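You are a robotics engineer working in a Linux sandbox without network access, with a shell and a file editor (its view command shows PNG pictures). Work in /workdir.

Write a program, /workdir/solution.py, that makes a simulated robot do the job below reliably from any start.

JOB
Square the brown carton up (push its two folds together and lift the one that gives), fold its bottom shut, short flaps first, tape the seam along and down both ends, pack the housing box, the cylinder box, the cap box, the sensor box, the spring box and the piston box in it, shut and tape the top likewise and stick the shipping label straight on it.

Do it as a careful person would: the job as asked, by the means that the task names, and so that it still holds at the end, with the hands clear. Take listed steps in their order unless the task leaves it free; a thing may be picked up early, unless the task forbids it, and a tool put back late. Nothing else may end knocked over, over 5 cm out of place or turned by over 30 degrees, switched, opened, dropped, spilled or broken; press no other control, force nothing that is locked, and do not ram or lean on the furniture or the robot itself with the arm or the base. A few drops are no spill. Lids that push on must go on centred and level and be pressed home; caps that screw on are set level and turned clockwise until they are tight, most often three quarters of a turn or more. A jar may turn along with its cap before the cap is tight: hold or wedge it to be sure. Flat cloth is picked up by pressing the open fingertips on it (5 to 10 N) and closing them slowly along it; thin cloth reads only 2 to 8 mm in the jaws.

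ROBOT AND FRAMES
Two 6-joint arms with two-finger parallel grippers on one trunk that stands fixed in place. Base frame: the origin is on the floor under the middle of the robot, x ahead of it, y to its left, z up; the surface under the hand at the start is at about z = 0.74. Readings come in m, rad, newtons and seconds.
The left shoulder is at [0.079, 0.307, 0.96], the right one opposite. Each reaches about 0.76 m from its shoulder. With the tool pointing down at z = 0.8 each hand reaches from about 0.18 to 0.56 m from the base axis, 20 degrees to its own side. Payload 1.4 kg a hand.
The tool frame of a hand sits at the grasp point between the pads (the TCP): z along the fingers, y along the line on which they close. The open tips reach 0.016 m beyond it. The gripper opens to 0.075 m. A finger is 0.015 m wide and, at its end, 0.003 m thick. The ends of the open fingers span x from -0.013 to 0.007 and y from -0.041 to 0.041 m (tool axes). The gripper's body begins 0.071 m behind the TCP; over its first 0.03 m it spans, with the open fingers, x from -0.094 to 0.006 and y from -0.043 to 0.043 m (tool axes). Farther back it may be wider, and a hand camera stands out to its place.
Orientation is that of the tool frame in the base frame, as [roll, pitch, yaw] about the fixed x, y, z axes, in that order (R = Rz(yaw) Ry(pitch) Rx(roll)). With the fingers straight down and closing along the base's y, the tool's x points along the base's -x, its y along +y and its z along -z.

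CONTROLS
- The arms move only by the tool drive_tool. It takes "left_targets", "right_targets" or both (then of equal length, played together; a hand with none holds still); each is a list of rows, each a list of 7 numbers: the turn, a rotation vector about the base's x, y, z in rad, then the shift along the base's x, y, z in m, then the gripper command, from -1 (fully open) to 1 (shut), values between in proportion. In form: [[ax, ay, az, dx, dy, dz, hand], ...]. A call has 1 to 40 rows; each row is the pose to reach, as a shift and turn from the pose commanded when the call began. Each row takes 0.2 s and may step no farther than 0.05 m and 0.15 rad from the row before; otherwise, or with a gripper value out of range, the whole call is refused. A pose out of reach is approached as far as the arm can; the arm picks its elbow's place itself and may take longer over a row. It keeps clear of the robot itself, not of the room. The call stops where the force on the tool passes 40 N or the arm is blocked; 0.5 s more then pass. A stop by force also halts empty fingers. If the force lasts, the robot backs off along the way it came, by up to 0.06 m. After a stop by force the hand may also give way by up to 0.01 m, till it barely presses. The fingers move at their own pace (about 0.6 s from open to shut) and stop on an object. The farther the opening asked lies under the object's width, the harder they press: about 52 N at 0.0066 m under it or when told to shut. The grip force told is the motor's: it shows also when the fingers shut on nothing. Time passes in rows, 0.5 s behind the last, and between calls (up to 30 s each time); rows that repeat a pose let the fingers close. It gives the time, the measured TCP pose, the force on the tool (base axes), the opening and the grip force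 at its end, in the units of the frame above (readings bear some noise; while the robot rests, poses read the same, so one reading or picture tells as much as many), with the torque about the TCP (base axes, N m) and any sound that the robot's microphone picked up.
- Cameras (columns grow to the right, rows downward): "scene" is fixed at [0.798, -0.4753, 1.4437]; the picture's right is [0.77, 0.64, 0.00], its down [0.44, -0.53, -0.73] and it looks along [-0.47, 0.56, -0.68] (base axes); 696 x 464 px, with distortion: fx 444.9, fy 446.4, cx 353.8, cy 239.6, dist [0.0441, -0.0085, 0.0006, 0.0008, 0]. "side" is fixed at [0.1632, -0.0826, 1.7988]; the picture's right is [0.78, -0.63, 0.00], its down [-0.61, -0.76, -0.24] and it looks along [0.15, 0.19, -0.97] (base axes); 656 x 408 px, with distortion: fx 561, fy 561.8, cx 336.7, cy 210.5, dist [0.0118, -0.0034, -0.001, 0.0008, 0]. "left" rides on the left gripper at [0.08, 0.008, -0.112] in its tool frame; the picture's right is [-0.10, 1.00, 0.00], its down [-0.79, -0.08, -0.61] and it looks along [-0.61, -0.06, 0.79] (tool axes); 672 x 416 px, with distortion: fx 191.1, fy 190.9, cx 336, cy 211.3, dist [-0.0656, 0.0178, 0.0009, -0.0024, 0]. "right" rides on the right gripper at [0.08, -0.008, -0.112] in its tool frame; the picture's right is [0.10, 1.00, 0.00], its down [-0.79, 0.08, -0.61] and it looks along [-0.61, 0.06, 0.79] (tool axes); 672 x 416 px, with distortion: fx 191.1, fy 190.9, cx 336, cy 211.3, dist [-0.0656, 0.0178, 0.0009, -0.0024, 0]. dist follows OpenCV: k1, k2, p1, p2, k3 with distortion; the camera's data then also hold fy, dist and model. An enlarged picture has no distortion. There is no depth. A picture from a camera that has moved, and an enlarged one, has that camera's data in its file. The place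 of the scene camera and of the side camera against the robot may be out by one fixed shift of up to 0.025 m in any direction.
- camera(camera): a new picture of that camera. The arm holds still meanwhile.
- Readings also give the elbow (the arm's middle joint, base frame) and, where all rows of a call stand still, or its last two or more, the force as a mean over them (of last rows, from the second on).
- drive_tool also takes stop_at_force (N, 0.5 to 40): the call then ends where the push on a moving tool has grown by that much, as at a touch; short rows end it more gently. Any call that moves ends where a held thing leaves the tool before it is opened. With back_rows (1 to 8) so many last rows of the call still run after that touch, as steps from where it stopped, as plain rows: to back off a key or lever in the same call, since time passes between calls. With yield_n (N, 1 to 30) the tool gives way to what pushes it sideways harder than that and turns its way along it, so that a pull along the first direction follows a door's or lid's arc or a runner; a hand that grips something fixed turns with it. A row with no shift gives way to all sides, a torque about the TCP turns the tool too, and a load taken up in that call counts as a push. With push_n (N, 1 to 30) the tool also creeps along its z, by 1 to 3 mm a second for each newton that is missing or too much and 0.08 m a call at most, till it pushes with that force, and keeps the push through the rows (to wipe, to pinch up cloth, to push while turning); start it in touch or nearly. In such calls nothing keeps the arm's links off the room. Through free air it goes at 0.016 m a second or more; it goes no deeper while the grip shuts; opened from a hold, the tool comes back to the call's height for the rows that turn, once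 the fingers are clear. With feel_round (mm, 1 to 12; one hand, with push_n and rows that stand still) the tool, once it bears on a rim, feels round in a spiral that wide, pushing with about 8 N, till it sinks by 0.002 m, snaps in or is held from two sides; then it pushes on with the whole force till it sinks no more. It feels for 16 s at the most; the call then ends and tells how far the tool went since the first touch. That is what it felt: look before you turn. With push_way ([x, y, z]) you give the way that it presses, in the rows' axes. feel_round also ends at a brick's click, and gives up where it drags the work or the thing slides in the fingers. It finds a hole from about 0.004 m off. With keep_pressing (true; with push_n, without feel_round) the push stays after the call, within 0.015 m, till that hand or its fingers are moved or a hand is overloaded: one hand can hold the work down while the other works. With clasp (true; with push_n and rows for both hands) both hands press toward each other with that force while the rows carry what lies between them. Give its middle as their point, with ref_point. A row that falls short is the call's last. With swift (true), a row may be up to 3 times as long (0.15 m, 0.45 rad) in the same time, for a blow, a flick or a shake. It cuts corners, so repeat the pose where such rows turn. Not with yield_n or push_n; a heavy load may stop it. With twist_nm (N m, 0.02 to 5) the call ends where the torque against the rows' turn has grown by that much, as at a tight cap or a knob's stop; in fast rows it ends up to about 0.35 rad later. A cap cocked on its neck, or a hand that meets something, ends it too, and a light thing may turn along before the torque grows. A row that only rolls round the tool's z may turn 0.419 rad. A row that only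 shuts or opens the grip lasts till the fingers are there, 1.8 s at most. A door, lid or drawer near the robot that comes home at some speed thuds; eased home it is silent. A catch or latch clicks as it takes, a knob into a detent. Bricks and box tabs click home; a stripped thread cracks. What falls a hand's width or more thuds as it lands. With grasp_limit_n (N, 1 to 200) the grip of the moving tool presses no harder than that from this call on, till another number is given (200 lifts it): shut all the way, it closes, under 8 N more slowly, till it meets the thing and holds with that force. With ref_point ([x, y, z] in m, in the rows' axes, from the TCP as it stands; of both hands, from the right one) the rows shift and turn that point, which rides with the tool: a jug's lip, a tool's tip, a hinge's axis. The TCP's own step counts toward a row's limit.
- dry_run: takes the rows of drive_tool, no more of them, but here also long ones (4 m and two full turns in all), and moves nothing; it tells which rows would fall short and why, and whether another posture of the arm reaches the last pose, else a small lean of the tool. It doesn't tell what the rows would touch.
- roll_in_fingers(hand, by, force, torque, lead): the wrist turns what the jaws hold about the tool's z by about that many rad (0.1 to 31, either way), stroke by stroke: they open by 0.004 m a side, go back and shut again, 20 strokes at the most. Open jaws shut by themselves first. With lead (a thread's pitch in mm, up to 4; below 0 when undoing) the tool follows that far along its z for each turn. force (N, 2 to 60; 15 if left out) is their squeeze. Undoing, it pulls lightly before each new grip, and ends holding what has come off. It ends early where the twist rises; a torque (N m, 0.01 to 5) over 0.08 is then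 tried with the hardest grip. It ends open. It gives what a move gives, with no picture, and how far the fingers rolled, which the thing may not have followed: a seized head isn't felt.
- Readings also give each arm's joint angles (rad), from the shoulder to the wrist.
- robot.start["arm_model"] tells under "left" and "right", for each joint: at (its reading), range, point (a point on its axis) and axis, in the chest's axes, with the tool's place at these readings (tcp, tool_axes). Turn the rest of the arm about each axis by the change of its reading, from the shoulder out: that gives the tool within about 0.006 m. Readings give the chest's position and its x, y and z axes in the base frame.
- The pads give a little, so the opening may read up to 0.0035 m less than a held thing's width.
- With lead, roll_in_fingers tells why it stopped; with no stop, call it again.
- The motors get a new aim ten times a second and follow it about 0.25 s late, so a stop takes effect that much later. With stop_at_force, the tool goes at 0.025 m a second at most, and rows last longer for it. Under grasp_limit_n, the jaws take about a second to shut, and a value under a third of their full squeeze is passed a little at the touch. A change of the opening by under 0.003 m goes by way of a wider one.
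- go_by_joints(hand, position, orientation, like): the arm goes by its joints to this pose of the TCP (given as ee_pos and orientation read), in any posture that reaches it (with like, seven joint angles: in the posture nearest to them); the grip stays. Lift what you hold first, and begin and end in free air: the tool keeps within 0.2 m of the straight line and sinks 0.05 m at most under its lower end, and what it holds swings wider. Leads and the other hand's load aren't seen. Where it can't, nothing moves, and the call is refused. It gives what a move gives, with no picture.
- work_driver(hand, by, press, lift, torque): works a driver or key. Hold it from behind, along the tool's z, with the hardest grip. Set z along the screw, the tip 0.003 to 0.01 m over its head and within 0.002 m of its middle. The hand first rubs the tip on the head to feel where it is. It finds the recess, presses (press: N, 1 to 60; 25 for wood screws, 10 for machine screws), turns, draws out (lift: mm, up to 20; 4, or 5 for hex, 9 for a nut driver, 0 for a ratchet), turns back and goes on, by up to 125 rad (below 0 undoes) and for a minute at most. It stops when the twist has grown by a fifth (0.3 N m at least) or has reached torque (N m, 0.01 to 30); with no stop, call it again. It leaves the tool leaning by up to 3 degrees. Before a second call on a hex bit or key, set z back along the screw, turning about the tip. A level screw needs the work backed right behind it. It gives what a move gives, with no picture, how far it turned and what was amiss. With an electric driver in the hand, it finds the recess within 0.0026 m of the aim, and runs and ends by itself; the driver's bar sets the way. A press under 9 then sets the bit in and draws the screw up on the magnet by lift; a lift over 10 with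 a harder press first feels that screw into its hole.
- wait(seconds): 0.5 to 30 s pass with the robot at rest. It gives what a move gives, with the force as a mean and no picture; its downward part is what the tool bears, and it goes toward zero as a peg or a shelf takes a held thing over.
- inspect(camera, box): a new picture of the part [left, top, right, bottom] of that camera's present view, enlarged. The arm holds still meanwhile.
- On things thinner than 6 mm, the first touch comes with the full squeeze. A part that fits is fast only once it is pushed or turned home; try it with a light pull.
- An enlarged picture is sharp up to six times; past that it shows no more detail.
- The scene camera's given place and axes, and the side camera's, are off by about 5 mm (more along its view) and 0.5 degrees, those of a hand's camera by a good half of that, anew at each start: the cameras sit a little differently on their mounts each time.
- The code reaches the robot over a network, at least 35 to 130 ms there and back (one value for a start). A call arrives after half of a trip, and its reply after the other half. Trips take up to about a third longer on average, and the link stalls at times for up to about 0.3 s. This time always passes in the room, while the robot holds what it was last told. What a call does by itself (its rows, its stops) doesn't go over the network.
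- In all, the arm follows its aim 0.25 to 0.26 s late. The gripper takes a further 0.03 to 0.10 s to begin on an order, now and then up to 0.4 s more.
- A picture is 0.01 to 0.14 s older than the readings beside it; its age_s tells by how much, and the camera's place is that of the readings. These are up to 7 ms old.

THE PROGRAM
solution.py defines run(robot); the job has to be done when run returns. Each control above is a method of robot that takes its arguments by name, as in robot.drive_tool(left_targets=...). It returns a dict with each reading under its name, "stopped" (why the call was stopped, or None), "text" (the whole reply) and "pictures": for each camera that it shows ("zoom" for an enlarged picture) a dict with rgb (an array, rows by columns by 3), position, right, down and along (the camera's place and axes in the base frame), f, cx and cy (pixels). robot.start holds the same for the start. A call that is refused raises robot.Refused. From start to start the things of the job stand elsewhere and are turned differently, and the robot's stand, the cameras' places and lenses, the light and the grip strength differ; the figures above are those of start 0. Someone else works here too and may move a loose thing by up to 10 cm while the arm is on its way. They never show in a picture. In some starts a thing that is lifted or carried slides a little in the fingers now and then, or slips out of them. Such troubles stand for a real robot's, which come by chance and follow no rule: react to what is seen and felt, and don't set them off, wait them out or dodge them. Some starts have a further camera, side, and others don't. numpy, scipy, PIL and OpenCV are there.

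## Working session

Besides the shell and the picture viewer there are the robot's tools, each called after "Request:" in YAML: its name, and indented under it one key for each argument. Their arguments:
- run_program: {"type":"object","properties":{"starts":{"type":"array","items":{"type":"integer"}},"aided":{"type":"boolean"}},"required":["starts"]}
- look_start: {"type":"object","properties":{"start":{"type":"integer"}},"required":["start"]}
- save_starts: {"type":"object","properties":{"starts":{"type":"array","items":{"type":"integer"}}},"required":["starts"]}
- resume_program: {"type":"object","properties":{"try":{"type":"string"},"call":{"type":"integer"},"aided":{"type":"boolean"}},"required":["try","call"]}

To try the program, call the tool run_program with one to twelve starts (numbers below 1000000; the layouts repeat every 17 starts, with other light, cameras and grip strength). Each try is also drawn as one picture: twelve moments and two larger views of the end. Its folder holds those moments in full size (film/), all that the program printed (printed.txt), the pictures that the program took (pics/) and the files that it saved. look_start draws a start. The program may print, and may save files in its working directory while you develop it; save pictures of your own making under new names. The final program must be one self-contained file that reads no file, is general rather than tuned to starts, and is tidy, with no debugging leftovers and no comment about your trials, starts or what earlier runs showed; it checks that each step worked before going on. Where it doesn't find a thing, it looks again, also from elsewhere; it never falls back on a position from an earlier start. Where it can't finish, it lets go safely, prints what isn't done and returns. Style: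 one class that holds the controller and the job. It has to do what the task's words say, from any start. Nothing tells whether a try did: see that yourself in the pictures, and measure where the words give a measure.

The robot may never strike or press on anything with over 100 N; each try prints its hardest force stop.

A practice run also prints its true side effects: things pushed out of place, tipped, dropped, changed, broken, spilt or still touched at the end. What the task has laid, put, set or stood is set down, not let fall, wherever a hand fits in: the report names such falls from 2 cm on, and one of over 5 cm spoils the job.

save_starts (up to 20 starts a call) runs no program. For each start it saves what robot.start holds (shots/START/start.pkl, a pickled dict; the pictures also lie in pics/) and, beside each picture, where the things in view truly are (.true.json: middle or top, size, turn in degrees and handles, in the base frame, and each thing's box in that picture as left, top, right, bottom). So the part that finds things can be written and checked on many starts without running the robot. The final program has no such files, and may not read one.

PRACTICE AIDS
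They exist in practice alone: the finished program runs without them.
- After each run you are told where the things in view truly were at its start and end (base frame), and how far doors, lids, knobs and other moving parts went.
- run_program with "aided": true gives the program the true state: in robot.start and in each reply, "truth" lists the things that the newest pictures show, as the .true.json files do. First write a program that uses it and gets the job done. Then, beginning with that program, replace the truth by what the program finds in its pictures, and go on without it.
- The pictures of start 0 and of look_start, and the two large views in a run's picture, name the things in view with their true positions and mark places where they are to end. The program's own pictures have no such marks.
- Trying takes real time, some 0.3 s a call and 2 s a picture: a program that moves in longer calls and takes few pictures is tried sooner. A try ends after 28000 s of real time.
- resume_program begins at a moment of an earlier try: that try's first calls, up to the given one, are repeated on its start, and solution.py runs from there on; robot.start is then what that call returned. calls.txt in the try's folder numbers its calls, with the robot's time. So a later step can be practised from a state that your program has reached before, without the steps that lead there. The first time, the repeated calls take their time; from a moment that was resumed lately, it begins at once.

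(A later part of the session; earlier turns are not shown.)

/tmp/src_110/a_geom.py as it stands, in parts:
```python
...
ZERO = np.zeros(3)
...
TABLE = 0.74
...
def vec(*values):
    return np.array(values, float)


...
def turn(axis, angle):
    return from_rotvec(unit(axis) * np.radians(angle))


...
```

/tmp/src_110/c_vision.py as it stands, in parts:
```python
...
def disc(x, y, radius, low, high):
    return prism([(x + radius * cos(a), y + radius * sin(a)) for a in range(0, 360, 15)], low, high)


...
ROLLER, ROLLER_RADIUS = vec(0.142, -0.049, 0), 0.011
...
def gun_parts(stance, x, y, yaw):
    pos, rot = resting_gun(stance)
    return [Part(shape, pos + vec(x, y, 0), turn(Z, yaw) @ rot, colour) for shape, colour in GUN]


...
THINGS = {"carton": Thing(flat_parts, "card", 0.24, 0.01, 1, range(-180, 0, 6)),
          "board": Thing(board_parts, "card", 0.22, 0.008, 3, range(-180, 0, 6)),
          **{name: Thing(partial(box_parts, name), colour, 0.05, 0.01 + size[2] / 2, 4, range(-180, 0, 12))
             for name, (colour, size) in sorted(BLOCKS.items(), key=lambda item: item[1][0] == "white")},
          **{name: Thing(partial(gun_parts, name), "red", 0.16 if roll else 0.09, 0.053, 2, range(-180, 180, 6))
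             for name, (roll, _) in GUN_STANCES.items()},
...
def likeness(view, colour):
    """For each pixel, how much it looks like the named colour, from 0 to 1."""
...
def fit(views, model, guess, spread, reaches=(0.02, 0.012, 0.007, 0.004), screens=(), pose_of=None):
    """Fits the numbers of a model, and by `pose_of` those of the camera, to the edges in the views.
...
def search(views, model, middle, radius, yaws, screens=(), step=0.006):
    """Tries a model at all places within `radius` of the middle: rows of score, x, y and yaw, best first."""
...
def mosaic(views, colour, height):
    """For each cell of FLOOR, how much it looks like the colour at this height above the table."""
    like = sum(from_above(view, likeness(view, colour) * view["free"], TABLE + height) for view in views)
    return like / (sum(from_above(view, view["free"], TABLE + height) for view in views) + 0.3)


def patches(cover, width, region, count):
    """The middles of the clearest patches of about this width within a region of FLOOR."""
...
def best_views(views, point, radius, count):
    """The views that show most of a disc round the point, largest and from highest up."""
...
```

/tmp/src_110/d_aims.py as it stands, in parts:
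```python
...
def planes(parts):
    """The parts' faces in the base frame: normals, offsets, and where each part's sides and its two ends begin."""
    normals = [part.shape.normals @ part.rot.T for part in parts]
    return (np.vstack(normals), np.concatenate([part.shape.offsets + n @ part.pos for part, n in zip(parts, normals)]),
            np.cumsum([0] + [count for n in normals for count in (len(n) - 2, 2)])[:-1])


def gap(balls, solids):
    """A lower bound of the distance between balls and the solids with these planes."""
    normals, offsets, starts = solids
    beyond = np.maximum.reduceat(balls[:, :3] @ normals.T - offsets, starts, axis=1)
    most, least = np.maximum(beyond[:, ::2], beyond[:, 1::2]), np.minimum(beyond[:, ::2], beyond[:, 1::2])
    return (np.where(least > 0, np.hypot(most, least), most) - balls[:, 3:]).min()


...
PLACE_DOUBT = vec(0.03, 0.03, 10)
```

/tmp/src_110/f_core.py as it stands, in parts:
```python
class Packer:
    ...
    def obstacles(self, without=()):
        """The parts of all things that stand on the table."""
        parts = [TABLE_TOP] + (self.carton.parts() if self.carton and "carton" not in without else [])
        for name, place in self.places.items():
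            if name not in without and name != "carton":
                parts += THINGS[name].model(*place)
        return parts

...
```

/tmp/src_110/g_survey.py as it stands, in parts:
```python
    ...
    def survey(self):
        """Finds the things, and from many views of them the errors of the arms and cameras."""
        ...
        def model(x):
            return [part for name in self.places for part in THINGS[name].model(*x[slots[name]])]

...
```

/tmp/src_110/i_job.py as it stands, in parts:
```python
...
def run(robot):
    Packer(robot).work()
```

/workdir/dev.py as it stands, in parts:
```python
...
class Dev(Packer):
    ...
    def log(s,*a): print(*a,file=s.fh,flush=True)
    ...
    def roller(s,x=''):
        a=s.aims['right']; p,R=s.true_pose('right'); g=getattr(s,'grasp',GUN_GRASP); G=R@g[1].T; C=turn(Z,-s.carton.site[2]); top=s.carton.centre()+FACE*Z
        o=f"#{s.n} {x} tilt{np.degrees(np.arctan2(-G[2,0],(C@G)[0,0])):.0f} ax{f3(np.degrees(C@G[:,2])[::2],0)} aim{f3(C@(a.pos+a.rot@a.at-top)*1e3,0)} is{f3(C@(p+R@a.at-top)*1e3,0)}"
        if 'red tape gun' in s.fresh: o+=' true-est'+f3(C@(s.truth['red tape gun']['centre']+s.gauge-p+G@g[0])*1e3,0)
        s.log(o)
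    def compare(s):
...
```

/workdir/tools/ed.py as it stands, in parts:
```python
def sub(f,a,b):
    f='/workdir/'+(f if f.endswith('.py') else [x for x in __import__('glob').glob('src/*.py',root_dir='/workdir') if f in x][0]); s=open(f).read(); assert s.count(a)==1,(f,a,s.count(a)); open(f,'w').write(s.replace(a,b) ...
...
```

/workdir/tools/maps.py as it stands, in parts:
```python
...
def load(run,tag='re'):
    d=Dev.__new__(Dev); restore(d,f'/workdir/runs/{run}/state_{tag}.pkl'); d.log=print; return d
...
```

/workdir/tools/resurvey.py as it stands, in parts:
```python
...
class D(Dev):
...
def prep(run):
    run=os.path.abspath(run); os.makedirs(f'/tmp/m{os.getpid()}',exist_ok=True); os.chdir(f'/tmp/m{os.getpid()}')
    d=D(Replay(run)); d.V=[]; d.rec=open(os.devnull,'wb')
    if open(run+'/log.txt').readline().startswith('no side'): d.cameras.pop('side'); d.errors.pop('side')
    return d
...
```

View /workdir/runs/110_start217/film.png

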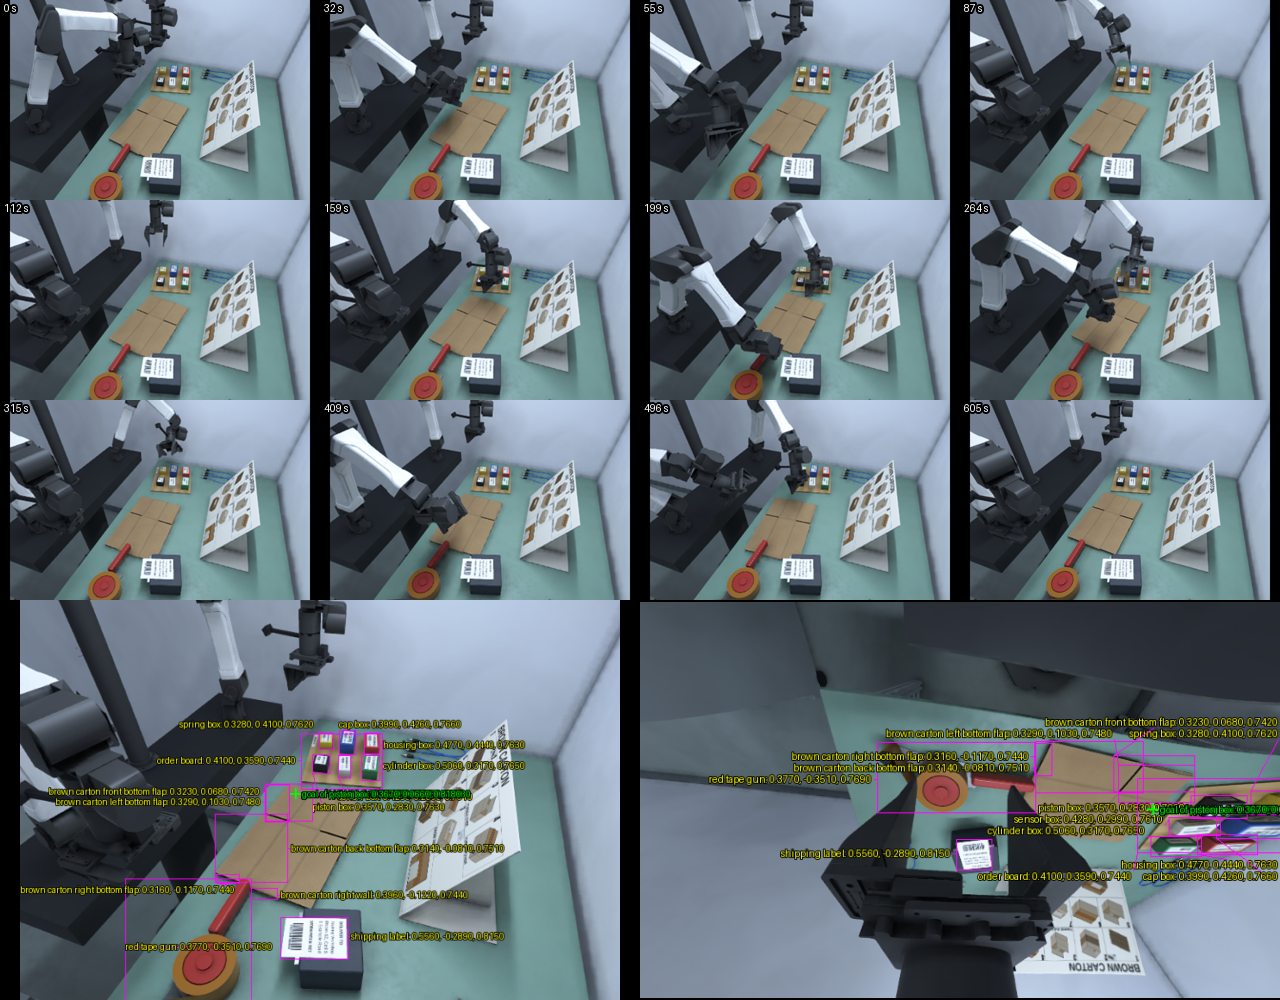

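```bash
cd /workdir; grep -n "def " src/f_core.py src/c_vision.py; sed -n "/def find(/,/^$/p" src/f_core.py; sed -n "/^def search(/,/^def /p" src/c_vision.py; sed -n "/^def best_views(/,/^def /p" src/c_vision.py; cat tools/resurvey.py; sed -n "/^THINGS/,/^$/p" src/c_vision.py;  sed -n "/^def gun_parts/,/^def /p" src/c_vision.py
```

```text
src/f_core.py:4:    def __init__(self, robot):
src/f_core.py:25:    def call(self, control, **arguments):
src/f_core.py:31:    def read_pose(self, hand):
src/f_core.py:35:    def opening(self, hand):
src/f_core.py:38:    def true_pose(self, hand, read=None, errors=None):
src/f_core.py:45:    def joints(self, hand, aim):
src/f_core.py:53:    def aim_at(self, hand, joints):
src/f_core.py:59:    def command(self, hand, aim, drag):
src/f_core.py:63:    def move(self, *steps):
src/f_core.py:79:    def miss(self, hand, aim):
src/f_core.py:84:    def check(self, step):
src/f_core.py:92:    def settle(self, step):
src/f_core.py:108:    def rows_between(self, hand, start, end, pace):
src/f_core.py:112:    def rows_for(self, hand, path):
src/f_core.py:124:    def drive(self, paths):
src/f_core.py:151:    def body(self, hand, aim):
src/f_core.py:162:    def clearance(self, own, other, solids):
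src/f_core.py:175:    def obstacles(self, without=()):
src/f_core.py:183:    def travel(self, hand, goal):
src/f_core.py:188:        def on_the_way(joints):
src/f_core.py:191:        def spare(joints):
src/f_core.py:195:        def between(stops):
src/f_core.py:220:    def park(self, *hands):
src/f_core.py:232:    def busy(self, hand):
src/f_core.py:236:    def margins(self, steps, solids):
src/f_core.py:245:    def footing(self, rim, solids, site):
src/f_core.py:251:    def plan(self, recipes, site, without=("carton",), roaming=None, reserved=()):
src/f_core.py:264:        def judge(index, place, choice):
src/f_core.py:268:        def outcome(shares):
src/f_core.py:281:        def cost(shares):
src/f_core.py:305:    def camera_pose(self, view, errors):
src/f_core.py:313:    def optics(self, camera, picture):
src/f_core.py:321:    def develop(self, camera, picture):
src/f_core.py:343:    def look(self, camera):
src/f_core.py:346:    def watch(self, point, radius):
src/f_core.py:359:    def find(self, name, views, region, least=0.45):
src/c_vision.py:8:def prism(corners, low, high):
src/c_vision.py:21:def block(x0, x1, y0, y1, z0, z1):
src/c_vision.py:25:def disc(x, y, radius, low, high):
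src/c_vision.py:40:def carton_parts(centre, axes, corner=90, upper=(0, 0, 0, 0), lower=(0, 0, 0, 0)):
src/c_vision.py:65:    def centre(self):
src/c_vision.py:71:    def parts(self):
src/c_vision.py:76:def flat_carton(x, y, yaw):
src/c_vision.py:82:def flat_parts(x, y, yaw):
src/c_vision.py:100:def box_parts(name, x, y, yaw):
src/c_vision.py:104:def board_parts(x, y, yaw):
src/c_vision.py:119:def resting_gun(stance, tipped=0):
src/c_vision.py:126:def gun_parts(stance, x, y, yaw):
src/c_vision.py:137:def label_parts(middle, slope, x, y, yaw):
src/c_vision.py:142:def feeder_parts(x, y, yaw):
src/c_vision.py:171:def ramp(value, edge, width):
src/c_vision.py:175:def likeness(view, colour):
src/c_vision.py:194:def project(view, points, pose=None):
src/c_vision.py:208:def rays(view, pixels):
src/c_vision.py:218:def sample(image, pixels):
src/c_vision.py:226:def first_hits(origin, ways, parts):
src/c_vision.py:240:def outline(view, parts, screens=(), spacing=0.008):
src/c_vision.py:281:def on_parts(parts, owner, local):
src/c_vision.py:287:def match(view, parts, edges, reach):
src/c_vision.py:316:def sightings(view, parts, reach, screens=(), spacing=0.008):
src/c_vision.py:323:def misses(view, parts, edges, pose=None):
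src/c_vision.py:329:def fit(views, model, guess, spread, reaches=(0.02, 0.012, 0.007, 0.004), screens=(), pose_of=None):
src/c_vision.py:340:    def gaps(x):
src/c_vision.py:345:    def residuals(x):
src/c_vision.py:364:def cover(view, parts, others, middle):
src/c_vision.py:374:def inner_edges(view, parts, screens):
src/c_vision.py:382:def search(views, model, middle, radius, yaws, screens=(), step=0.006):
src/c_vision.py:407:def from_above(view, image, height):
src/c_vision.py:412:def on_floor(grid, points):
src/c_vision.py:416:def mosaic(views, colour, height):
src/c_vision.py:422:def patches(cover, width, region, count):
src/c_vision.py:433:def best_views(views, point, radius, count):
src/c_vision.py:435:    def worth(view):
src/c_vision.py:443:def footprint(parts, margin=0.0):
src/c_vision.py:453:def depth_within(cells):
src/c_vision.py:458:def colour_cast(view, tone):
    def find(self, name, views, region, least=0.45):
        """Seeks a thing within a region of FLOOR: its place, or None, and how well the views bear it out."""
        thing, others = THINGS[name], self.obstacles([name, "board"])
        best, merit = None, 0
        for middle in patches(mosaic(views, thing.colour, thing.height) * region, thing.width, region, thing.patches):
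            near = best_views(views, vec(*middle, TABLE + thing.height), 0.02 + 0.7 * thing.width, 5)
            for view in near[:3]:
                rough = search([view], thing.model, middle, 0.015 + thing.width / 3, thing.yaws, others[1:],
                               0.004 + thing.width / 30)
                for _, *guess in rough[rough[:, 0] > max(merit, 0.15)][:2]:
                    place, _, share = fit([view], lambda x: thing.model(*x), guess, PLACE_DOUBT,
                                          (0.012, 0.007, 0.004), others[1:])
                    if share > least and gap(np.array([[*place[:2], TABLE + 0.02, 0.015]]), planes(others)) > 0:
                        support = share * np.mean([search([each], thing.model, place[:2], 0.008, place[2:], others[1:],
                                                          0.004)[0, 0] for each in near])
                        best, merit = (place, support) if support > merit else (best, merit)
        for view in views:
            view["maps"].clear()
        return best, merit
def search(views, model, middle, radius, yaws, screens=(), step=0.006):
    """Tries a model at all places within `radius` of the middle: rows of score, x, y and yaw, best first."""
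    shifts = np.mgrid[-radius:radius + 1e-6:step, -radius:radius + 1e-6:step, 0:1].reshape(3, -1).T
    found = []
    for yaw in yaws:
        parts, score = model(*middle, yaw), np.zeros(len(shifts))
        for view in views:
            edges = outline({**view, "free": None}, parts, screens, 0.012)
            colours = np.array([part.colour for part in parts])[edges.part]
            for colour in set(colours):
                use = (colours == colour) & ~edges.inner
                pixels = project(view, on_parts(parts, edges.part[use], edges.local[use]) + shifts[:, None])
                across = edges.normal[use] * np.maximum(0.55 * step * edges.scale[use], 1.5)[:, None]
                like = likeness(view, colour)
                score += ((sample(like, pixels - across) - sample(like, pixels + across))
                          * sample(view["free"], pixels)).sum(1) / np.sum(~edges.inner)
        found.append((score.max(), *(middle + shifts[score.argmax(), :2]), yaw))
    peaks = [row for k, row in enumerate(found) if row[0] >= max(found[k - 1][0], found[(k + 1) % len(found)][0])]
    return np.array(sorted(peaks, reverse=True))


CELL = 0.01
FLOOR = np.stack(np.meshgrid(np.arange(-0.3, 1.0, CELL), np.arange(-0.9, 0.9, CELL), indexing="ij"), -1)


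def from_above(view, image, height):
def best_views(views, point, radius, count):
    """The views that show most of a disc round the point, largest and from highest up."""
    def worth(view):
        ring = project(view, [point + radius * heading(angle) for angle in range(0, 360, 30)])
        sight = view["pose"][0] - point
        return sample(view["free"], ring).mean() ** 4 * view["focal"][0] * sight[2] ** 2 / np.linalg.norm(sight) ** 3

    return sorted(views, key=worth, reverse=True)[:count]


def footprint(parts, margin=0.0):
import sys; sys.path.insert(0,'/workdir'); sys.path.insert(0,'/workdir/tools')
from dev import *
from multiprocessing import Pool
class D(Dev):
    def look_round(s,postures):
        if s.V: return []
        for n,k,a,r in s.robot.it:
            if 'left_ee_pos' in r: s.readings=r
            s.note(k,a,r); s.n=n
            if k=='camera':
                s.V.append(s.develop(a['camera'],r['pictures'][a['camera']]))
                if a['camera']==[c for c in s.cameras if c not in HANDS][-1]: return list(s.V)
def prep(run):
    run=os.path.abspath(run); os.makedirs(f'/tmp/m{os.getpid()}',exist_ok=True); os.chdir(f'/tmp/m{os.getpid()}')
    d=D(Replay(run)); d.V=[]; d.rec=open(os.devnull,'wb')
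    if open(run+'/log.txt').readline().startswith('no side'): d.cameras.pop('side'); d.errors.pop('side')
    return d
def one(run):
    cwd=os.getcwd(); t=time.time(); d=prep(run)
    try: d.survey(); d.compare()
    except Exception as e: d.log(repr(e) if isinstance(e,RuntimeError) else traceback.format_exc()[-300:])
    L=open('log.txt').read().strip(); E=np.array([list(map(float,m.split())) for m in re.findall(r'\[([^\]]*)\]',L)] or [[0,0,0]]); E-=np.median(E,0)
    print(run[-12:],round(time.time()-t),L if np.abs(E).max()>5 or not L.startswith('err') else 'ok',''.join(str(min(9,int(v.get('share',0)*10))) for v in d.V),*[f3(d.errors[c][:3]*1e3,0) for c in d.errors if c not in HANDS],list(d.cameras)[3:],flush=True); os.chdir(cwd)
    if os.environ.get('T'): return np.hstack([crop(v,d.obstacles()[1:],p,.09) for n in os.environ['T'].split() for p in [vec(*d.places[n][:2],.77)] for v in best_views(d.V,p,.05,4)])
if __name__=='__main__':
    r=Pool(2).map(one,sys.argv[1:],1)
    if os.environ.get('T'): cv2.imwrite('/workdir/v/a.png',np.vstack(r))
THINGS = {"carton": Thing(flat_parts, "card", 0.24, 0.01, 1, range(-180, 0, 6)),
          "board": Thing(board_parts, "card", 0.22, 0.008, 3, range(-180, 0, 6)),
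          **{name: Thing(partial(box_parts, name), colour, 0.05, 0.01 + size[2] / 2, 4, range(-180, 0, 12))
             for name, (colour, size) in sorted(BLOCKS.items(), key=lambda item: item[1][0] == "white")},
          **{name: Thing(partial(gun_parts, name), "red", 0.16 if roll else 0.09, 0.053, 2, range(-180, 180, 6))
             for name, (roll, _) in GUN_STANCES.items()},
          "label": Thing(feeder_parts, "paper", 0.08, FEEDER_HEIGHT, 4, range(-110, 70, 10))}
SOUGHT = [name for name in THINGS if " on " not in name]

def gun_parts(stance, x, y, yaw):
    pos, rot = resting_gun(stance)
    return [Part(shape, pos + vec(x, y, 0), turn(Z, yaw) @ rot, colour) for shape, colour in GUN]


# The label's frame: x along its length, away from the end that sticks out of the feeder.
LABEL_LENGTH, LABEL_WIDTH, FEEDER_HEIGHT = 0.114, 0.076, 0.075
LABEL = block(-LABEL_LENGTH / 2, LABEL_LENGTH / 2, -LABEL_WIDTH / 2, LABEL_WIDTH / 2, -0.0002, 0.0002)
FEEDER = block(-0.034, 0.084, -0.06, 0.06, -FEEDER_HEIGHT, -0.001)


def label_parts(middle, slope, x, y, yaw):
```

```bash
cd /workdir; cat > /tmp/g217.py <<'E'
import sys; sys.path.insert(0,'/workdir/tools')
from resurvey import *
import dev
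d=prep('/workdir/runs/110_start217')
of=D.find
def find(self,name,views,region,least=.45):
    if name!='gun': return of(self,name,views,region,least)
    pickle.dump(({k:v for k,v in self.__dict__.items() if k not in('robot','fh','rec')},views,region),open('/tmp/g217.pkl','wb'))
    thing, others = THINGS[name], self.obstacles([name, "board"])
    for middle in patches(mosaic(views, thing.colour, thing.height) * region, thing.width, region, thing.patches):
        near = best_views(views, vec(*middle, TABLE + thing.height), 0.02 + 0.7 * thing.width, 5)
        print('middle',middle)
        for view in near[:3]:
            rough = search([view], thing.model, middle, 0.015 + thing.width / 3, thing.yaws, others[1:],0.004 + thing.width / 30)
            print(view['camera'],rough[:4].round(3).tolist())
            for _, *guess in rough[:3]:
                place, _, share = fit([view], lambda x: thing.model(*x), guess, PLACE_DOUBT,(0.012, 0.007, 0.004), others[1:])
                print('   ',place.round(3),round(share,2),[round(search([each], thing.model, place[:2], 0.008, place[2:], others[1:],0.004)[0, 0],2) for each in near])
    r=of(self,name,views,region,least); print(r, self.truth['red tape gun'])
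    return r
D.find=find
d.survey()
E
python3 /tmp/g217.py; sed -n 108,130p src/c_vision.py; sed -n 405,432p src/c_vision.py; sed -n 150,192p src/c_vision.py
```

```text
middle [ 0.4  -0.41]
right [[0.568, 0.418, -0.434, 102.0], [0.562, 0.432, -0.42, 132.0], [0.527, 0.376, -0.378, -60.0], [0.513, 0.425, -0.427, 114.0]]
    [  0.417  -0.434 100.417] 0.57 [np.float64(0.48), np.float64(0.44), np.float64(0.46), np.float64(0.52), np.float64(0.43)]
    [  0.431  -0.421 130.552] 0.58 [np.float64(0.49), np.float64(0.45), np.float64(0.51), np.float64(0.55), np.float64(0.51)]
    [  0.376  -0.375 -61.977] 0.54 [np.float64(0.44), np.float64(0.4), np.float64(0.42), np.float64(0.45), np.float64(0.5)]
right [[0.63, 0.439, -0.406, 156.0], [0.613, 0.439, -0.399, 168.0], [0.598, 0.432, -0.385, -168.0], [0.589, 0.432, -0.413, 144.0]]
    [  0.438  -0.405 157.346] 0.73 [np.float64(0.45), np.float64(0.55), np.float64(0.53), np.float64(0.41), np.float64(0.45)]
    [  0.438  -0.399 166.754] 0.74 [np.float64(0.39), np.float64(0.54), np.float64(0.45), np.float64(0.39), np.float64(0.46)]
    [   0.434   -0.384 -167.646] 0.69 [np.float64(0.36), np.float64(0.55), np.float64(0.53), np.float64(0.4), np.float64(0.36)]
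right [[0.604, 0.439, -0.399, 168.0], [0.602, 0.432, -0.42, 132.0], [0.589, 0.39, -0.371, -96.0], [0.574, 0.432, -0.385, -168.0]]
    [  0.438  -0.399 170.43 ] 0.45 [np.float64(0.32), np.float64(0.45), np.float64(0.59), np.float64(0.38), np.float64(0.46)]
    [  0.432  -0.423 130.74 ] 0.55 [np.float64(0.42), np.float64(0.36), np.float64(0.54), np.float64(0.57), np.float64(0.46)]
    [  0.395  -0.367 -93.211] 0.86 [np.float64(0.6), np.float64(0.52), np.float64(0.86), np.float64(0.83), np.float64(0.77)]
middle [ 0.37 -0.27]
scene [[0.26, 0.367, -0.245, 84.0], [0.222, 0.395, -0.315, -96.0], [0.167, 0.395, -0.28, 42.0], [0.141, 0.374, -0.245, -18.0]]
    [ 0.367 -0.242 86.897] 0.26 [np.float64(0.31), np.float64(0.24), np.float64(0.16), np.float64(0.14), np.float64(0.24)]
    [  0.398  -0.321 -93.476] 0.21 [np.float64(0.23), np.float64(0.26), np.float64(0.24), np.float64(0.15), np.float64(0.24)]
    [ 0.393 -0.28  40.446] 0.11 [np.float64(0.14), np.float64(0.06), np.float64(0.06), np.float64(0.03), np.float64(0.07)]
right [[0.231, 0.367, -0.231, 84.0], [0.228, 0.402, -0.315, -90.0], [0.207, 0.374, -0.287, 108.0], [0.151, 0.339, -0.308, 126.0]]
    [ 0.369 -0.23  85.238] 0.3 [np.float64(0.31), np.float64(0.26), np.float64(0.24), np.float64(0.2), np.float64(0.31)]
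    [  0.398  -0.322 -92.705] 0.23 [np.float64(0.24), np.float64(0.26), np.float64(0.23), np.float64(0.12), np.float64(0.23)]
    [  0.373  -0.288 109.   ] 0.15 [np.float64(0.03), np.float64(0.17), np.float64(0.13), np.float64(0.1), np.float64(0.15)]
right [[0.221, 0.402, -0.315, -90.0], [0.212, 0.367, -0.231, 84.0], [0.182, 0.388, -0.273, -108.0], [0.17, 0.395, -0.315, 102.0]]
    [  0.397  -0.333 -91.813] 0.27 [np.float64(0.27), np.float64(0.26), np.float64(0.24), np.float64(0.14), np.float64(0.25)]
    [ 0.364 -0.225 88.329] 0.29 [np.float64(0.34), np.float64(0.26), np.float64(0.24), np.float64(0.17), np.float64(0.26)]
    [   0.388   -0.275 -107.215] 0.13 [np.float64(0.1), np.float64(0.1), np.float64(0.14), np.float64(0.07), np.float64(0.13)]
(array([  0.43785481,  -0.40514736, 157.34586392]), np.float64(0.3502291276994879)) {'name': 'red tape gun', 'centre': [0.401, -0.363, 0.769], 'size': [0.307, 0.125, 0.058], 'yaw': -93.0, 'tilt': 0, 'foot_top_z': [0.74, 0.798], 'handles': [[0.389, -0.269, 0.769]]}
# The gun's frame: x from the handle to the roller, -y toward the work, z up while it lies on its side.
ROLLER, ROLLER_RADIUS = vec(0.142, -0.049, 0), 0.011
GUN = [(block(-0.15, -0.025, -0.0275, -0.0075, -0.015, 0.015), "red"),
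       (disc(0.035, 0.0095, 0.053, -0.024, 0.024), "card"), (disc(0.035, 0.0095, 0.037, -0.0245, 0.0245), "red"),
       (block(0.115, 0.15, -0.06, -0.024, -0.026, 0.027), ""),
       (prism([(-0.037, -0.032), (0.145, -0.057), (0.15, -0.047), (0.07, 0.023), (-0.037, 0.023)], -0.029, -0.026), "")]

# The ways in which the gun may rest, each a quarter turn on from the one before: its roll and its pitch.
GUN_STANCES = {"gun": (0, 0), "gun on roller": (90, 6), "gun on hub": (180, 0), "gun on roll": (270, 22)}


def resting_gun(stance, tipped=0):
    """The gun's position and turn in the frame of its place, when it is tipped so far from a stance."""
    roll, pitch = GUN_STANCES[stance]
    rot = turn(X, tipped) @ turn(Y, -pitch) @ turn(X, roll)
    return (TABLE - min((shape.starts @ rot[2]).min() for shape, _ in GUN)) * Z, rot


def gun_parts(stance, x, y, yaw):
    pos, rot = resting_gun(stance)
    return [Part(shape, pos + vec(x, y, 0), turn(Z, yaw) @ rot, colour) for shape, colour in GUN]




def from_above(view, image, height):
    """The image laid on the grid FLOOR at this height."""
    return sample(image, project(view, np.dstack([FLOOR, np.full(FLOOR.shape[:2], height)])))


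def on_floor(grid, points):
    return sample(grid, ((points[..., :2] - FLOOR[0, 0]) / CELL)[..., ::-1])


def mosaic(views, colour, height):
    """For each cell of FLOOR, how much it looks like the colour at this height above the table."""
    like = sum(from_above(view, likeness(view, colour) * view["free"], TABLE + height) for view in views)
    return like / (sum(from_above(view, view["free"], TABLE + height) for view in views) + 0.3)


def patches(cover, width, region, count):
    """The middles of the clearest patches of about this width within a region of FLOOR."""
    blur = width / CELL / 3
    cover = (cv2.GaussianBlur(cover, (0, 0), blur) - 0.9 * cv2.GaussianBlur(cover, (0, 0), 2 * blur)) * region
    middles = []
    while len(middles) < count and cover.max() > 0.03:
        middles.append(FLOOR[np.unravel_index(cover.argmax(), cover.shape)])
        cover[np.linalg.norm(FLOOR - middles[-1], axis=2) < width] = 0
    return middles


THINGS = {"carton": Thing(flat_parts, "card", 0.24, 0.01, 1, range(-180, 0, 6)),
          "board": Thing(board_parts, "card", 0.22, 0.008, 3, range(-180, 0, 6)),
          **{name: Thing(partial(box_parts, name), colour, 0.05, 0.01 + size[2] / 2, 4, range(-180, 0, 12))
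             for name, (colour, size) in sorted(BLOCKS.items(), key=lambda item: item[1][0] == "white")},
          **{name: Thing(partial(gun_parts, name), "red", 0.16 if roll else 0.09, 0.053, 2, range(-180, 180, 6))
             for name, (roll, _) in GUN_STANCES.items()},
          "label": Thing(feeder_parts, "paper", 0.08, FEEDER_HEIGHT, 4, range(-110, 70, 10))}
SOUGHT = [name for name in THINGS if " on " not in name]


# ---------------------------------------------------------------- seeing

# Hue, its tolerance and the least and greatest saturation, in the plane of log(R/G) and log(B/G).
HUES = {"card": (-56, 16, 0.17, 9), "tape": (-58, 13, 0.52, 9), "red": (-3, 22, 0.33, 9),
        "green": (-143, 28, 0.33, 9), "blue": (116, 28, 0.28, 9), "yellow": (-84, 13, 0.38, 9),
        "table": (-162, 35, 0.11, 0.4)}
TABLE_TONE = vec(-0.21, -0.07, 0)

Edges = namedtuple("Edges", "part local pixel normal inner scale")


def ramp(value, edge, width):
    return np.clip(0.5 + (value - edge) / width, 0, 1)


def likeness(view, colour):
    """For each pixel, how much it looks like the named colour, from 0 to 1."""
    if colour not in view["maps"]:
        red, blue, light = cv2.split(view["tone"])
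        saturation = np.hypot(red, blue)
        if colour == "white":
            like = ramp(-saturation, -0.16, 0.08) * ramp(light, -0.7, 0.2)
        elif colour == "paper":
            like = ramp(-saturation, -0.13, 0.1) * ramp(light, 0.25, 0.25)
        elif colour == "black":
            like = ramp(-saturation, -0.26, 0.1) * ramp(-light, 0.65, 0.3)
        else:
            hue, spread, least, most = HUES[colour]
            off = np.abs(wrap(np.degrees(np.arctan2(blue, red)) - hue))
            like = ramp(-off, -spread, 10) * ramp(saturation, least, 0.12) * ramp(-saturation, -most, 0.12)
        view["maps"][colour] = like.astype(np.float32)
    return view["maps"][colour]
```

```bash
cd /tmp/w; cat > /tmp/g217b.py <<'E'
import sys; sys.path.insert(0,'/workdir')
from dev import *
st,views,region=pickle.load(open('/tmp/g217.pkl','rb'))
near=best_views(views,vec(.4,-.41,.793),.083,5)
parts=gun_parts('gun',.395,-.367,-93.2)
rows=[]
for v in near:
    im=np.ascontiguousarray(v['rgb'][...,::-1]).astype(np.uint8)
    like=(likeness(v,'red')*255).astype(np.uint8); free=(v['free']*100).astype(np.uint8)
    rows.append(cv2.resize(np.hstack([im,np.dstack([free,like,like])]),(1000,310)))
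cv2.imwrite('/workdir/v/a.png',np.vstack(rows))
E
python3 /tmp/g217b.py
```

```text
(no output)
```

View /workdir/v/a.png

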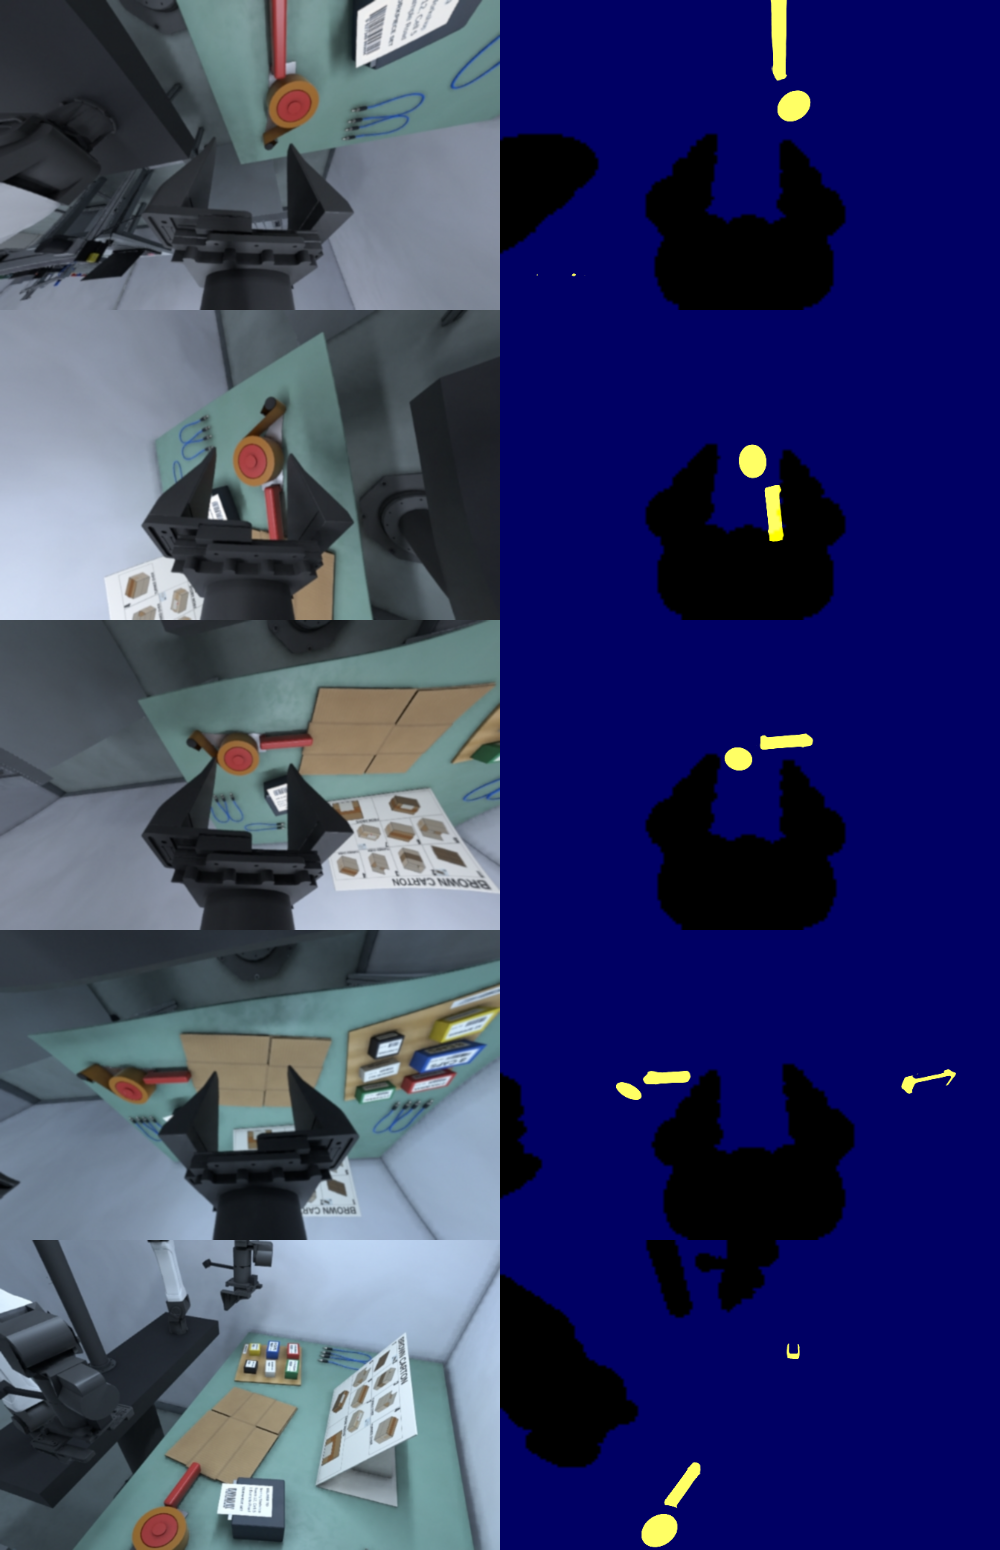

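```bash
cd /workdir; grep -n "^Thing\|Thing = " -B2 -A1 src/*.py; python3 - <<'E'
import sys; sys.path.insert(0,'tools')
from ed import *
print(open('tools/ed.py').read())
E
ls -d runs/*/rec.pkl | wc -l; for f in runs/09[2-9]*/log.txt runs/10*/log.txt runs/11*/log.txt; do grep -q "=== survey" $f && echo -n "$(dirname $f | cut -d/ -f2) "; done
```

```text
src/c_vision.py-147-# A thing's model by x, y and yaw; the colour, width and height of the patch that it shows; how many
src/c_vision.py-148-# such patches are worth a closer look; and the yaws to try.
src/c_vision.py:149:Thing = namedtuple("Thing", "model colour width height patches yaws")
src/c_vision.py-150-THINGS = {"carton": Thing(flat_parts, "card", 0.24, 0.01, 1, range(-180, 0, 6)),
def sub(f,a,b):
    f='/workdir/'+(f if f.endswith('.py') else [x for x in __import__('glob').glob('src/*.py',root_dir='/workdir') if f in x][0]); s=open(f).read(); assert s.count(a)==1,(f,a,s.count(a)); open(f,'w').write(s.replace(a,b))
def cut(f,a,b,new=''):
    """replace from a up to (not including) b; b=None: to the end"""
    f='/workdir/'+(f if f.endswith('.py') else [x for x in __import__('glob').glob('src/*.py',root_dir='/workdir') if f in x][0]); s=open(f).read(); assert s.count(a)==1,(f,a,s.count(a)); i=s.index(a); j=s.index(b,i+1) if b else len(s); open(f,'w').write(s[:i]+new+s[j:]); return s[i:j]

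169
092_start101 092_start106 092_start109 092_start85 092_start88 092_start95 092_start97 092_start98 094_start103 094_start107 094_start108 094_start111 094_start115 094_start116 094_start117 094_start126 095_start7 095_start9 096_start5 096_start7 096_start9 097_start119 097_start123 097_start127 097_start128 097_start130 097_start131 097_start132 097_start143 100_start122 100_start133 100_start134 100_start135 100_start140 100_start145 100_start148 100_start149 101_start121 101_start124 101_start125 101_start129 101_start136 101_start137 101_start150 101_start157 104_start187 104_start188 104_start194 104_start197 104_start199 104_start200 104_start201 104_start202 104_start203 104_start208 110_start197 110_start203 110_start214 110_start216 110_start217 110_start218 110_start219 110_start220 110_start221 110_start222 
```

```bash
cd /workdir; python3 - <<'E'
import sys; sys.path.insert(0,'tools')
from ed import *
sub('c_vision','''# such patches are worth a closer look; and the yaws to try.
Thing = namedtuple("Thing", "model colour width height patches yaws")''','''# such patches are worth a closer look; the yaws to try; and where the patch lies in the frame of the thing's place.
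Thing = namedtuple("Thing", "model colour width height patches yaws hub", defaults=[ZERO])''')
sub('c_vision','''"red", 0.16 if roll else 0.09, 0.053, 2, range(-180, 180, 6))
             for name''','''"red", 0.16 if roll else 0.09, 0.053, 2, range(-180, 180, 4),
                         ZERO if roll else HUB) for name''')
sub('c_vision','''ROLLER, ROLLER_RADIUS = vec(0.142, -0.049, 0), 0.011''','''HUB, ROLLER, ROLLER_RADIUS = vec(0.035, 0.0095, 0), vec(0.142, -0.049, 0), 0.011''')
sub('c_vision','''(disc(0.035, 0.0095, 0.053, -0.024, 0.024), "card"), (disc(0.035, 0.0095, 0.037,''','''(disc(*HUB[:2], 0.053, -0.024, 0.024), "card"), (disc(*HUB[:2], 0.037,''')
sub('c_vision','''def search(views, model, middle, radius, yaws, screens=(), step=0.006):
    """Tries a model at all places within `radius` of the middle: rows of score, x, y and yaw, best first."""''','''def search(views, model, middle, radius, yaws, screens=(), step=0.006, hub=ZERO):
    """Tries a model with its hub anywhere within `radius` of the middle: rows of score, x, y and yaw, best first."""''')
sub('c_vision','''        parts, score = model(*middle, yaw), np.zeros(len(shifts))
''','''        origin = middle - turn(Z, yaw)[:2] @ hub
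        parts, score = model(*origin, yaw), np.zeros(len(shifts))
''')
sub('c_vision','''*(middle + shifts[score.argmax(), :2]), yaw))''','''*(origin + shifts[score.argmax(), :2]), yaw))''')
sub('f_core','''                               0.004 + thing.width / 30)
''','''                               0.004 + thing.width / 30, thing.hub)
''')
E
cat > tools/finds.py <<'E'
"""replays surveys; per thing prints merit of best and of the best rival (other place)"""
import sys; sys.path.insert(0,'/workdir/tools')
from resurvey import *
def find(self, name, views, region, least=0.45):
        thing, others = THINGS[name], self.obstacles([name, "board"])
        best, merit = None, 0; C=[]
        for middle in patches(mosaic(views, thing.colour, thing.height) * region, thing.width, region, thing.patches):
            near = best_views(views, vec(*middle, TABLE + thing.height), 0.02 + 0.7 * thing.width, 5)
            for view in near[:3]:
                rough = search([view], thing.model, middle, 0.015 + thing.width / 3, thing.yaws, others[1:],0.004 + thing.width / 30, thing.hub)
                for _, *guess in rough[rough[:, 0] > .25][:2]:
                    place, _, share = fit([view], lambda x: thing.model(*x), guess, PLACE_DOUBT,(0.012, 0.007, 0.004), others[1:])
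                    if share > least and gap(np.array([[*place[:2], TABLE + 0.02, 0.015]]), planes(others)) > 0:
                        support = share * np.mean([search([each], thing.model, place[:2], 0.008, place[2:], others[1:],0.004)[0, 0] for each in near])
                        C.append((support,place))
        if C and name!='carton':
            m,b=max(C,key=lambda c:c[0]); per=360 if name in('gun','label') else 180
            same=[np.linalg.norm(p[:2]-b[:2])<.015 and abs((p[2]-b[2]+per/2)%per-per/2)<10 for _,p in C]
            self.out.append(f'{name[:3]}{m*100:.0f}/{100*max([c[0] for c,s in zip(C,same) if not s],default=0):.0f}x{sum(same)}')
        return Dev.find(self,name,views,region,least)
D.find=find
def two(run):
    cwd=os.getcwd(); t=time.time(); d=prep(run); d.out=[]
    try: d.survey(); d.compare()
    except Exception as e: d.log(repr(e) if isinstance(e,RuntimeError) else traceback.format_exc()[-300:])
    L=open('log.txt').read().strip(); E=np.array([list(map(float,m.split())) for m in re.findall(r'\[([^\]]*)\]',L)] or [[0,0,0]]); E-=np.median(E,0)
    print(run[-12:],round(time.time()-t),L if np.abs(E).max()>8 or not L.startswith('err') else 'ok',*d.out,flush=True); os.chdir(cwd)
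if __name__=='__main__': Pool(2).map(two,sys.argv[1:],1)
E
timeout 570 python3 tools/finds.py runs/110_start{217,203,214,216,218,219,220,221,222} runs/104_start{208,194,200,201} runs/101_start{124,125,129,136,137,150,157} runs/100_start{122,133,140,145}
```

```text
110_start203 20 ok boa36/0x2 hou76/20x5 cyl65/0x4 cap62/18x6 spr55/20x9 pis42/22x5 sen61/0x6 gun63/38x3 lab82/20x3
110_start217 21 ok boa25/0x3 hou44/0x5 cyl41/14x4 cap49/0x6 spr39/0x5 pis32/20x3 sen59/11x4 gun63/31x3 lab86/18x3
110_start216 20 ok boa22/0x2 hou38/0x3 cyl39/0x4 cap59/22x7 spr39/0x10 pis34/22x5 sen69/34x6 gun70/38x3 lab82/18x3
110_start214 21 ok boa19/0x1 hou52/0x7 cyl46/0x7 cap74/0x4 spr65/19x6 pis64/36x8 sen76/23x3 gun69/33x3 lab81/18x3
110_start218 19 ok boa36/14x3 hou74/0x6 cyl57/0x8 cap65/15x5 spr51/19x3 pis38/35x4 sen65/26x3 gun72/37x3 lab87/19x3
110_start219 20 ok boa31/13x3 hou77/20x7 cyl72/17x6 cap75/22x5 spr55/31x4 pis32/27x5 sen70/25x6 gun59/26x3 lab89/22x3
110_start220 21 ok boa47/0x3 hou80/21x6 cyl68/0x5 cap72/16x6 spr57/22x8 pis51/27x5 sen69/24x6 gun69/42x4 lab88/20x3
110_start221 22 ok boa33/18x3 hou56/12x4 cyl66/0x4 cap81/17x7 spr63/19x6 pis57/28x7 sen80/18x6 gun58/30x3 lab82/22x3
110_start222 22 ok boa38/0x3 hou56/13x5 cyl59/18x6 cap66/0x11 spr35/24x2 pis39/30x6 sen86/33x3 gun63/29x3 lab86/22x3
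104_start208 22 err  car[-4 0 -1] boa[0 4 0] hou[1 1 -1] cyl[16 -3 -3] cap[1 2 -1] spr[1 1 -1] pis[-1 1 0] sen[-1 1 0] gun[-6 1 0] lab[-8 2 -1] boa23/17x3 hou41/9x5 cyl46/0x5 cap64/0x6 spr53/22x6 pis39/19x2 sen62/27x4 gun60/27x3 lab84/20x3
104_start194 21 ok boa35/12x3 hou53/17x4 cyl55/16x4 cap58/0x3 spr68/23x3 sen79/30x4 gun68/21x3 lab89/21x3
104_start200 21 ok boa25/12x1 hou50/21x3 cyl51/17x6 cap56/0x4 spr54/19x6 pis44/25x3 sen72/25x4 gun70/32x3 lab84/18x3
104_start201 22 ok boa35/16x3 hou64/0x7 cyl68/19x6 cap47/21x9 spr45/27x3 pis32/20x4 sen65/29x6 gun70/37x3 lab89/21x3
101_start124 21 ok boa30/13x2 hou58/0x4 cyl31/0x2 cap70/0x6 spr48/0x4 pis51/34x5 sen81/28x4 gun69/28x3 lab87/20x3
101_start125 21 ok boa36/12x3 hou68/20x3 cyl65/0x8 cap72/0x8 spr51/20x9 pis64/27x9 sen79/27x6 gun61/28x3 lab87/19x3
101_start129 20 ok boa30/15x3 hou43/14x3 cyl53/17x8 cap81/16x7 spr73/20x6 pis61/29x6 sen81/0x5 gun69/29x3 lab75/24x3
101_start137 20 ok boa37/18x3 hou50/16x9 cyl60/0x8 cap59/31x6 spr32/0x2 pis34/23x3 sen75/38x3 gun59/26x3 lab88/0x3
101_start136 22 ok boa30/17x3 hou46/0x4 cyl65/0x7 cap72/0x5 spr61/21x6 pis61/28x9 sen76/18x5 gun61/31x4 lab80/22x3
101_start150 21 ok boa33/14x3 hou62/0x7 cyl62/0x11 cap49/10x5 spr46/23x4 pis35/0x2 sen71/28x4 gun74/40x3 lab89/21x3
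101_start157 24 err  car[-1 1 0] boa[0 6 0] hou[1 4 0] cyl[13 16 -10] cap[1 4 0] spr[0 3 -1] pis[0 3 0] sen[1 2 0] gun[-1 2 0] lab[-3 4 0] boa30/18x3 hou57/15x6 cyl50/0x8 cap64/0x5 spr60/0x6 pis46/24x5 sen56/17x5 gun63/25x3 lab89/24x3
100_start122 21 ok boa30/10x2 hou47/15x3 cyl44/16x2 cap65/0x5 spr40/23x8 pis43/27x5 sen77/23x6 gun70/35x3 lab88/20x3
100_start133 21 ok boa36/16x3 hou51/0x9 cyl56/18x3 cap52/11x4 spr35/22x5 pis40/27x4 sen60/25x6 gun68/33x3 lab89/21x3
100_start140 22 ok boa24/0x3 hou45/0x4 cyl45/10x6 cap62/0x6 spr40/0x7 pis46/24x3 sen73/18x5 gun67/35x3 lab79/17x3
100_start145 20 ok boa19/11x1 hou38/0x4 cyl46/0x7 cap56/0x5 spr50/21x7 pis51/29x6 sen64/26x5 gun56/34x3 lab86/20x3
```

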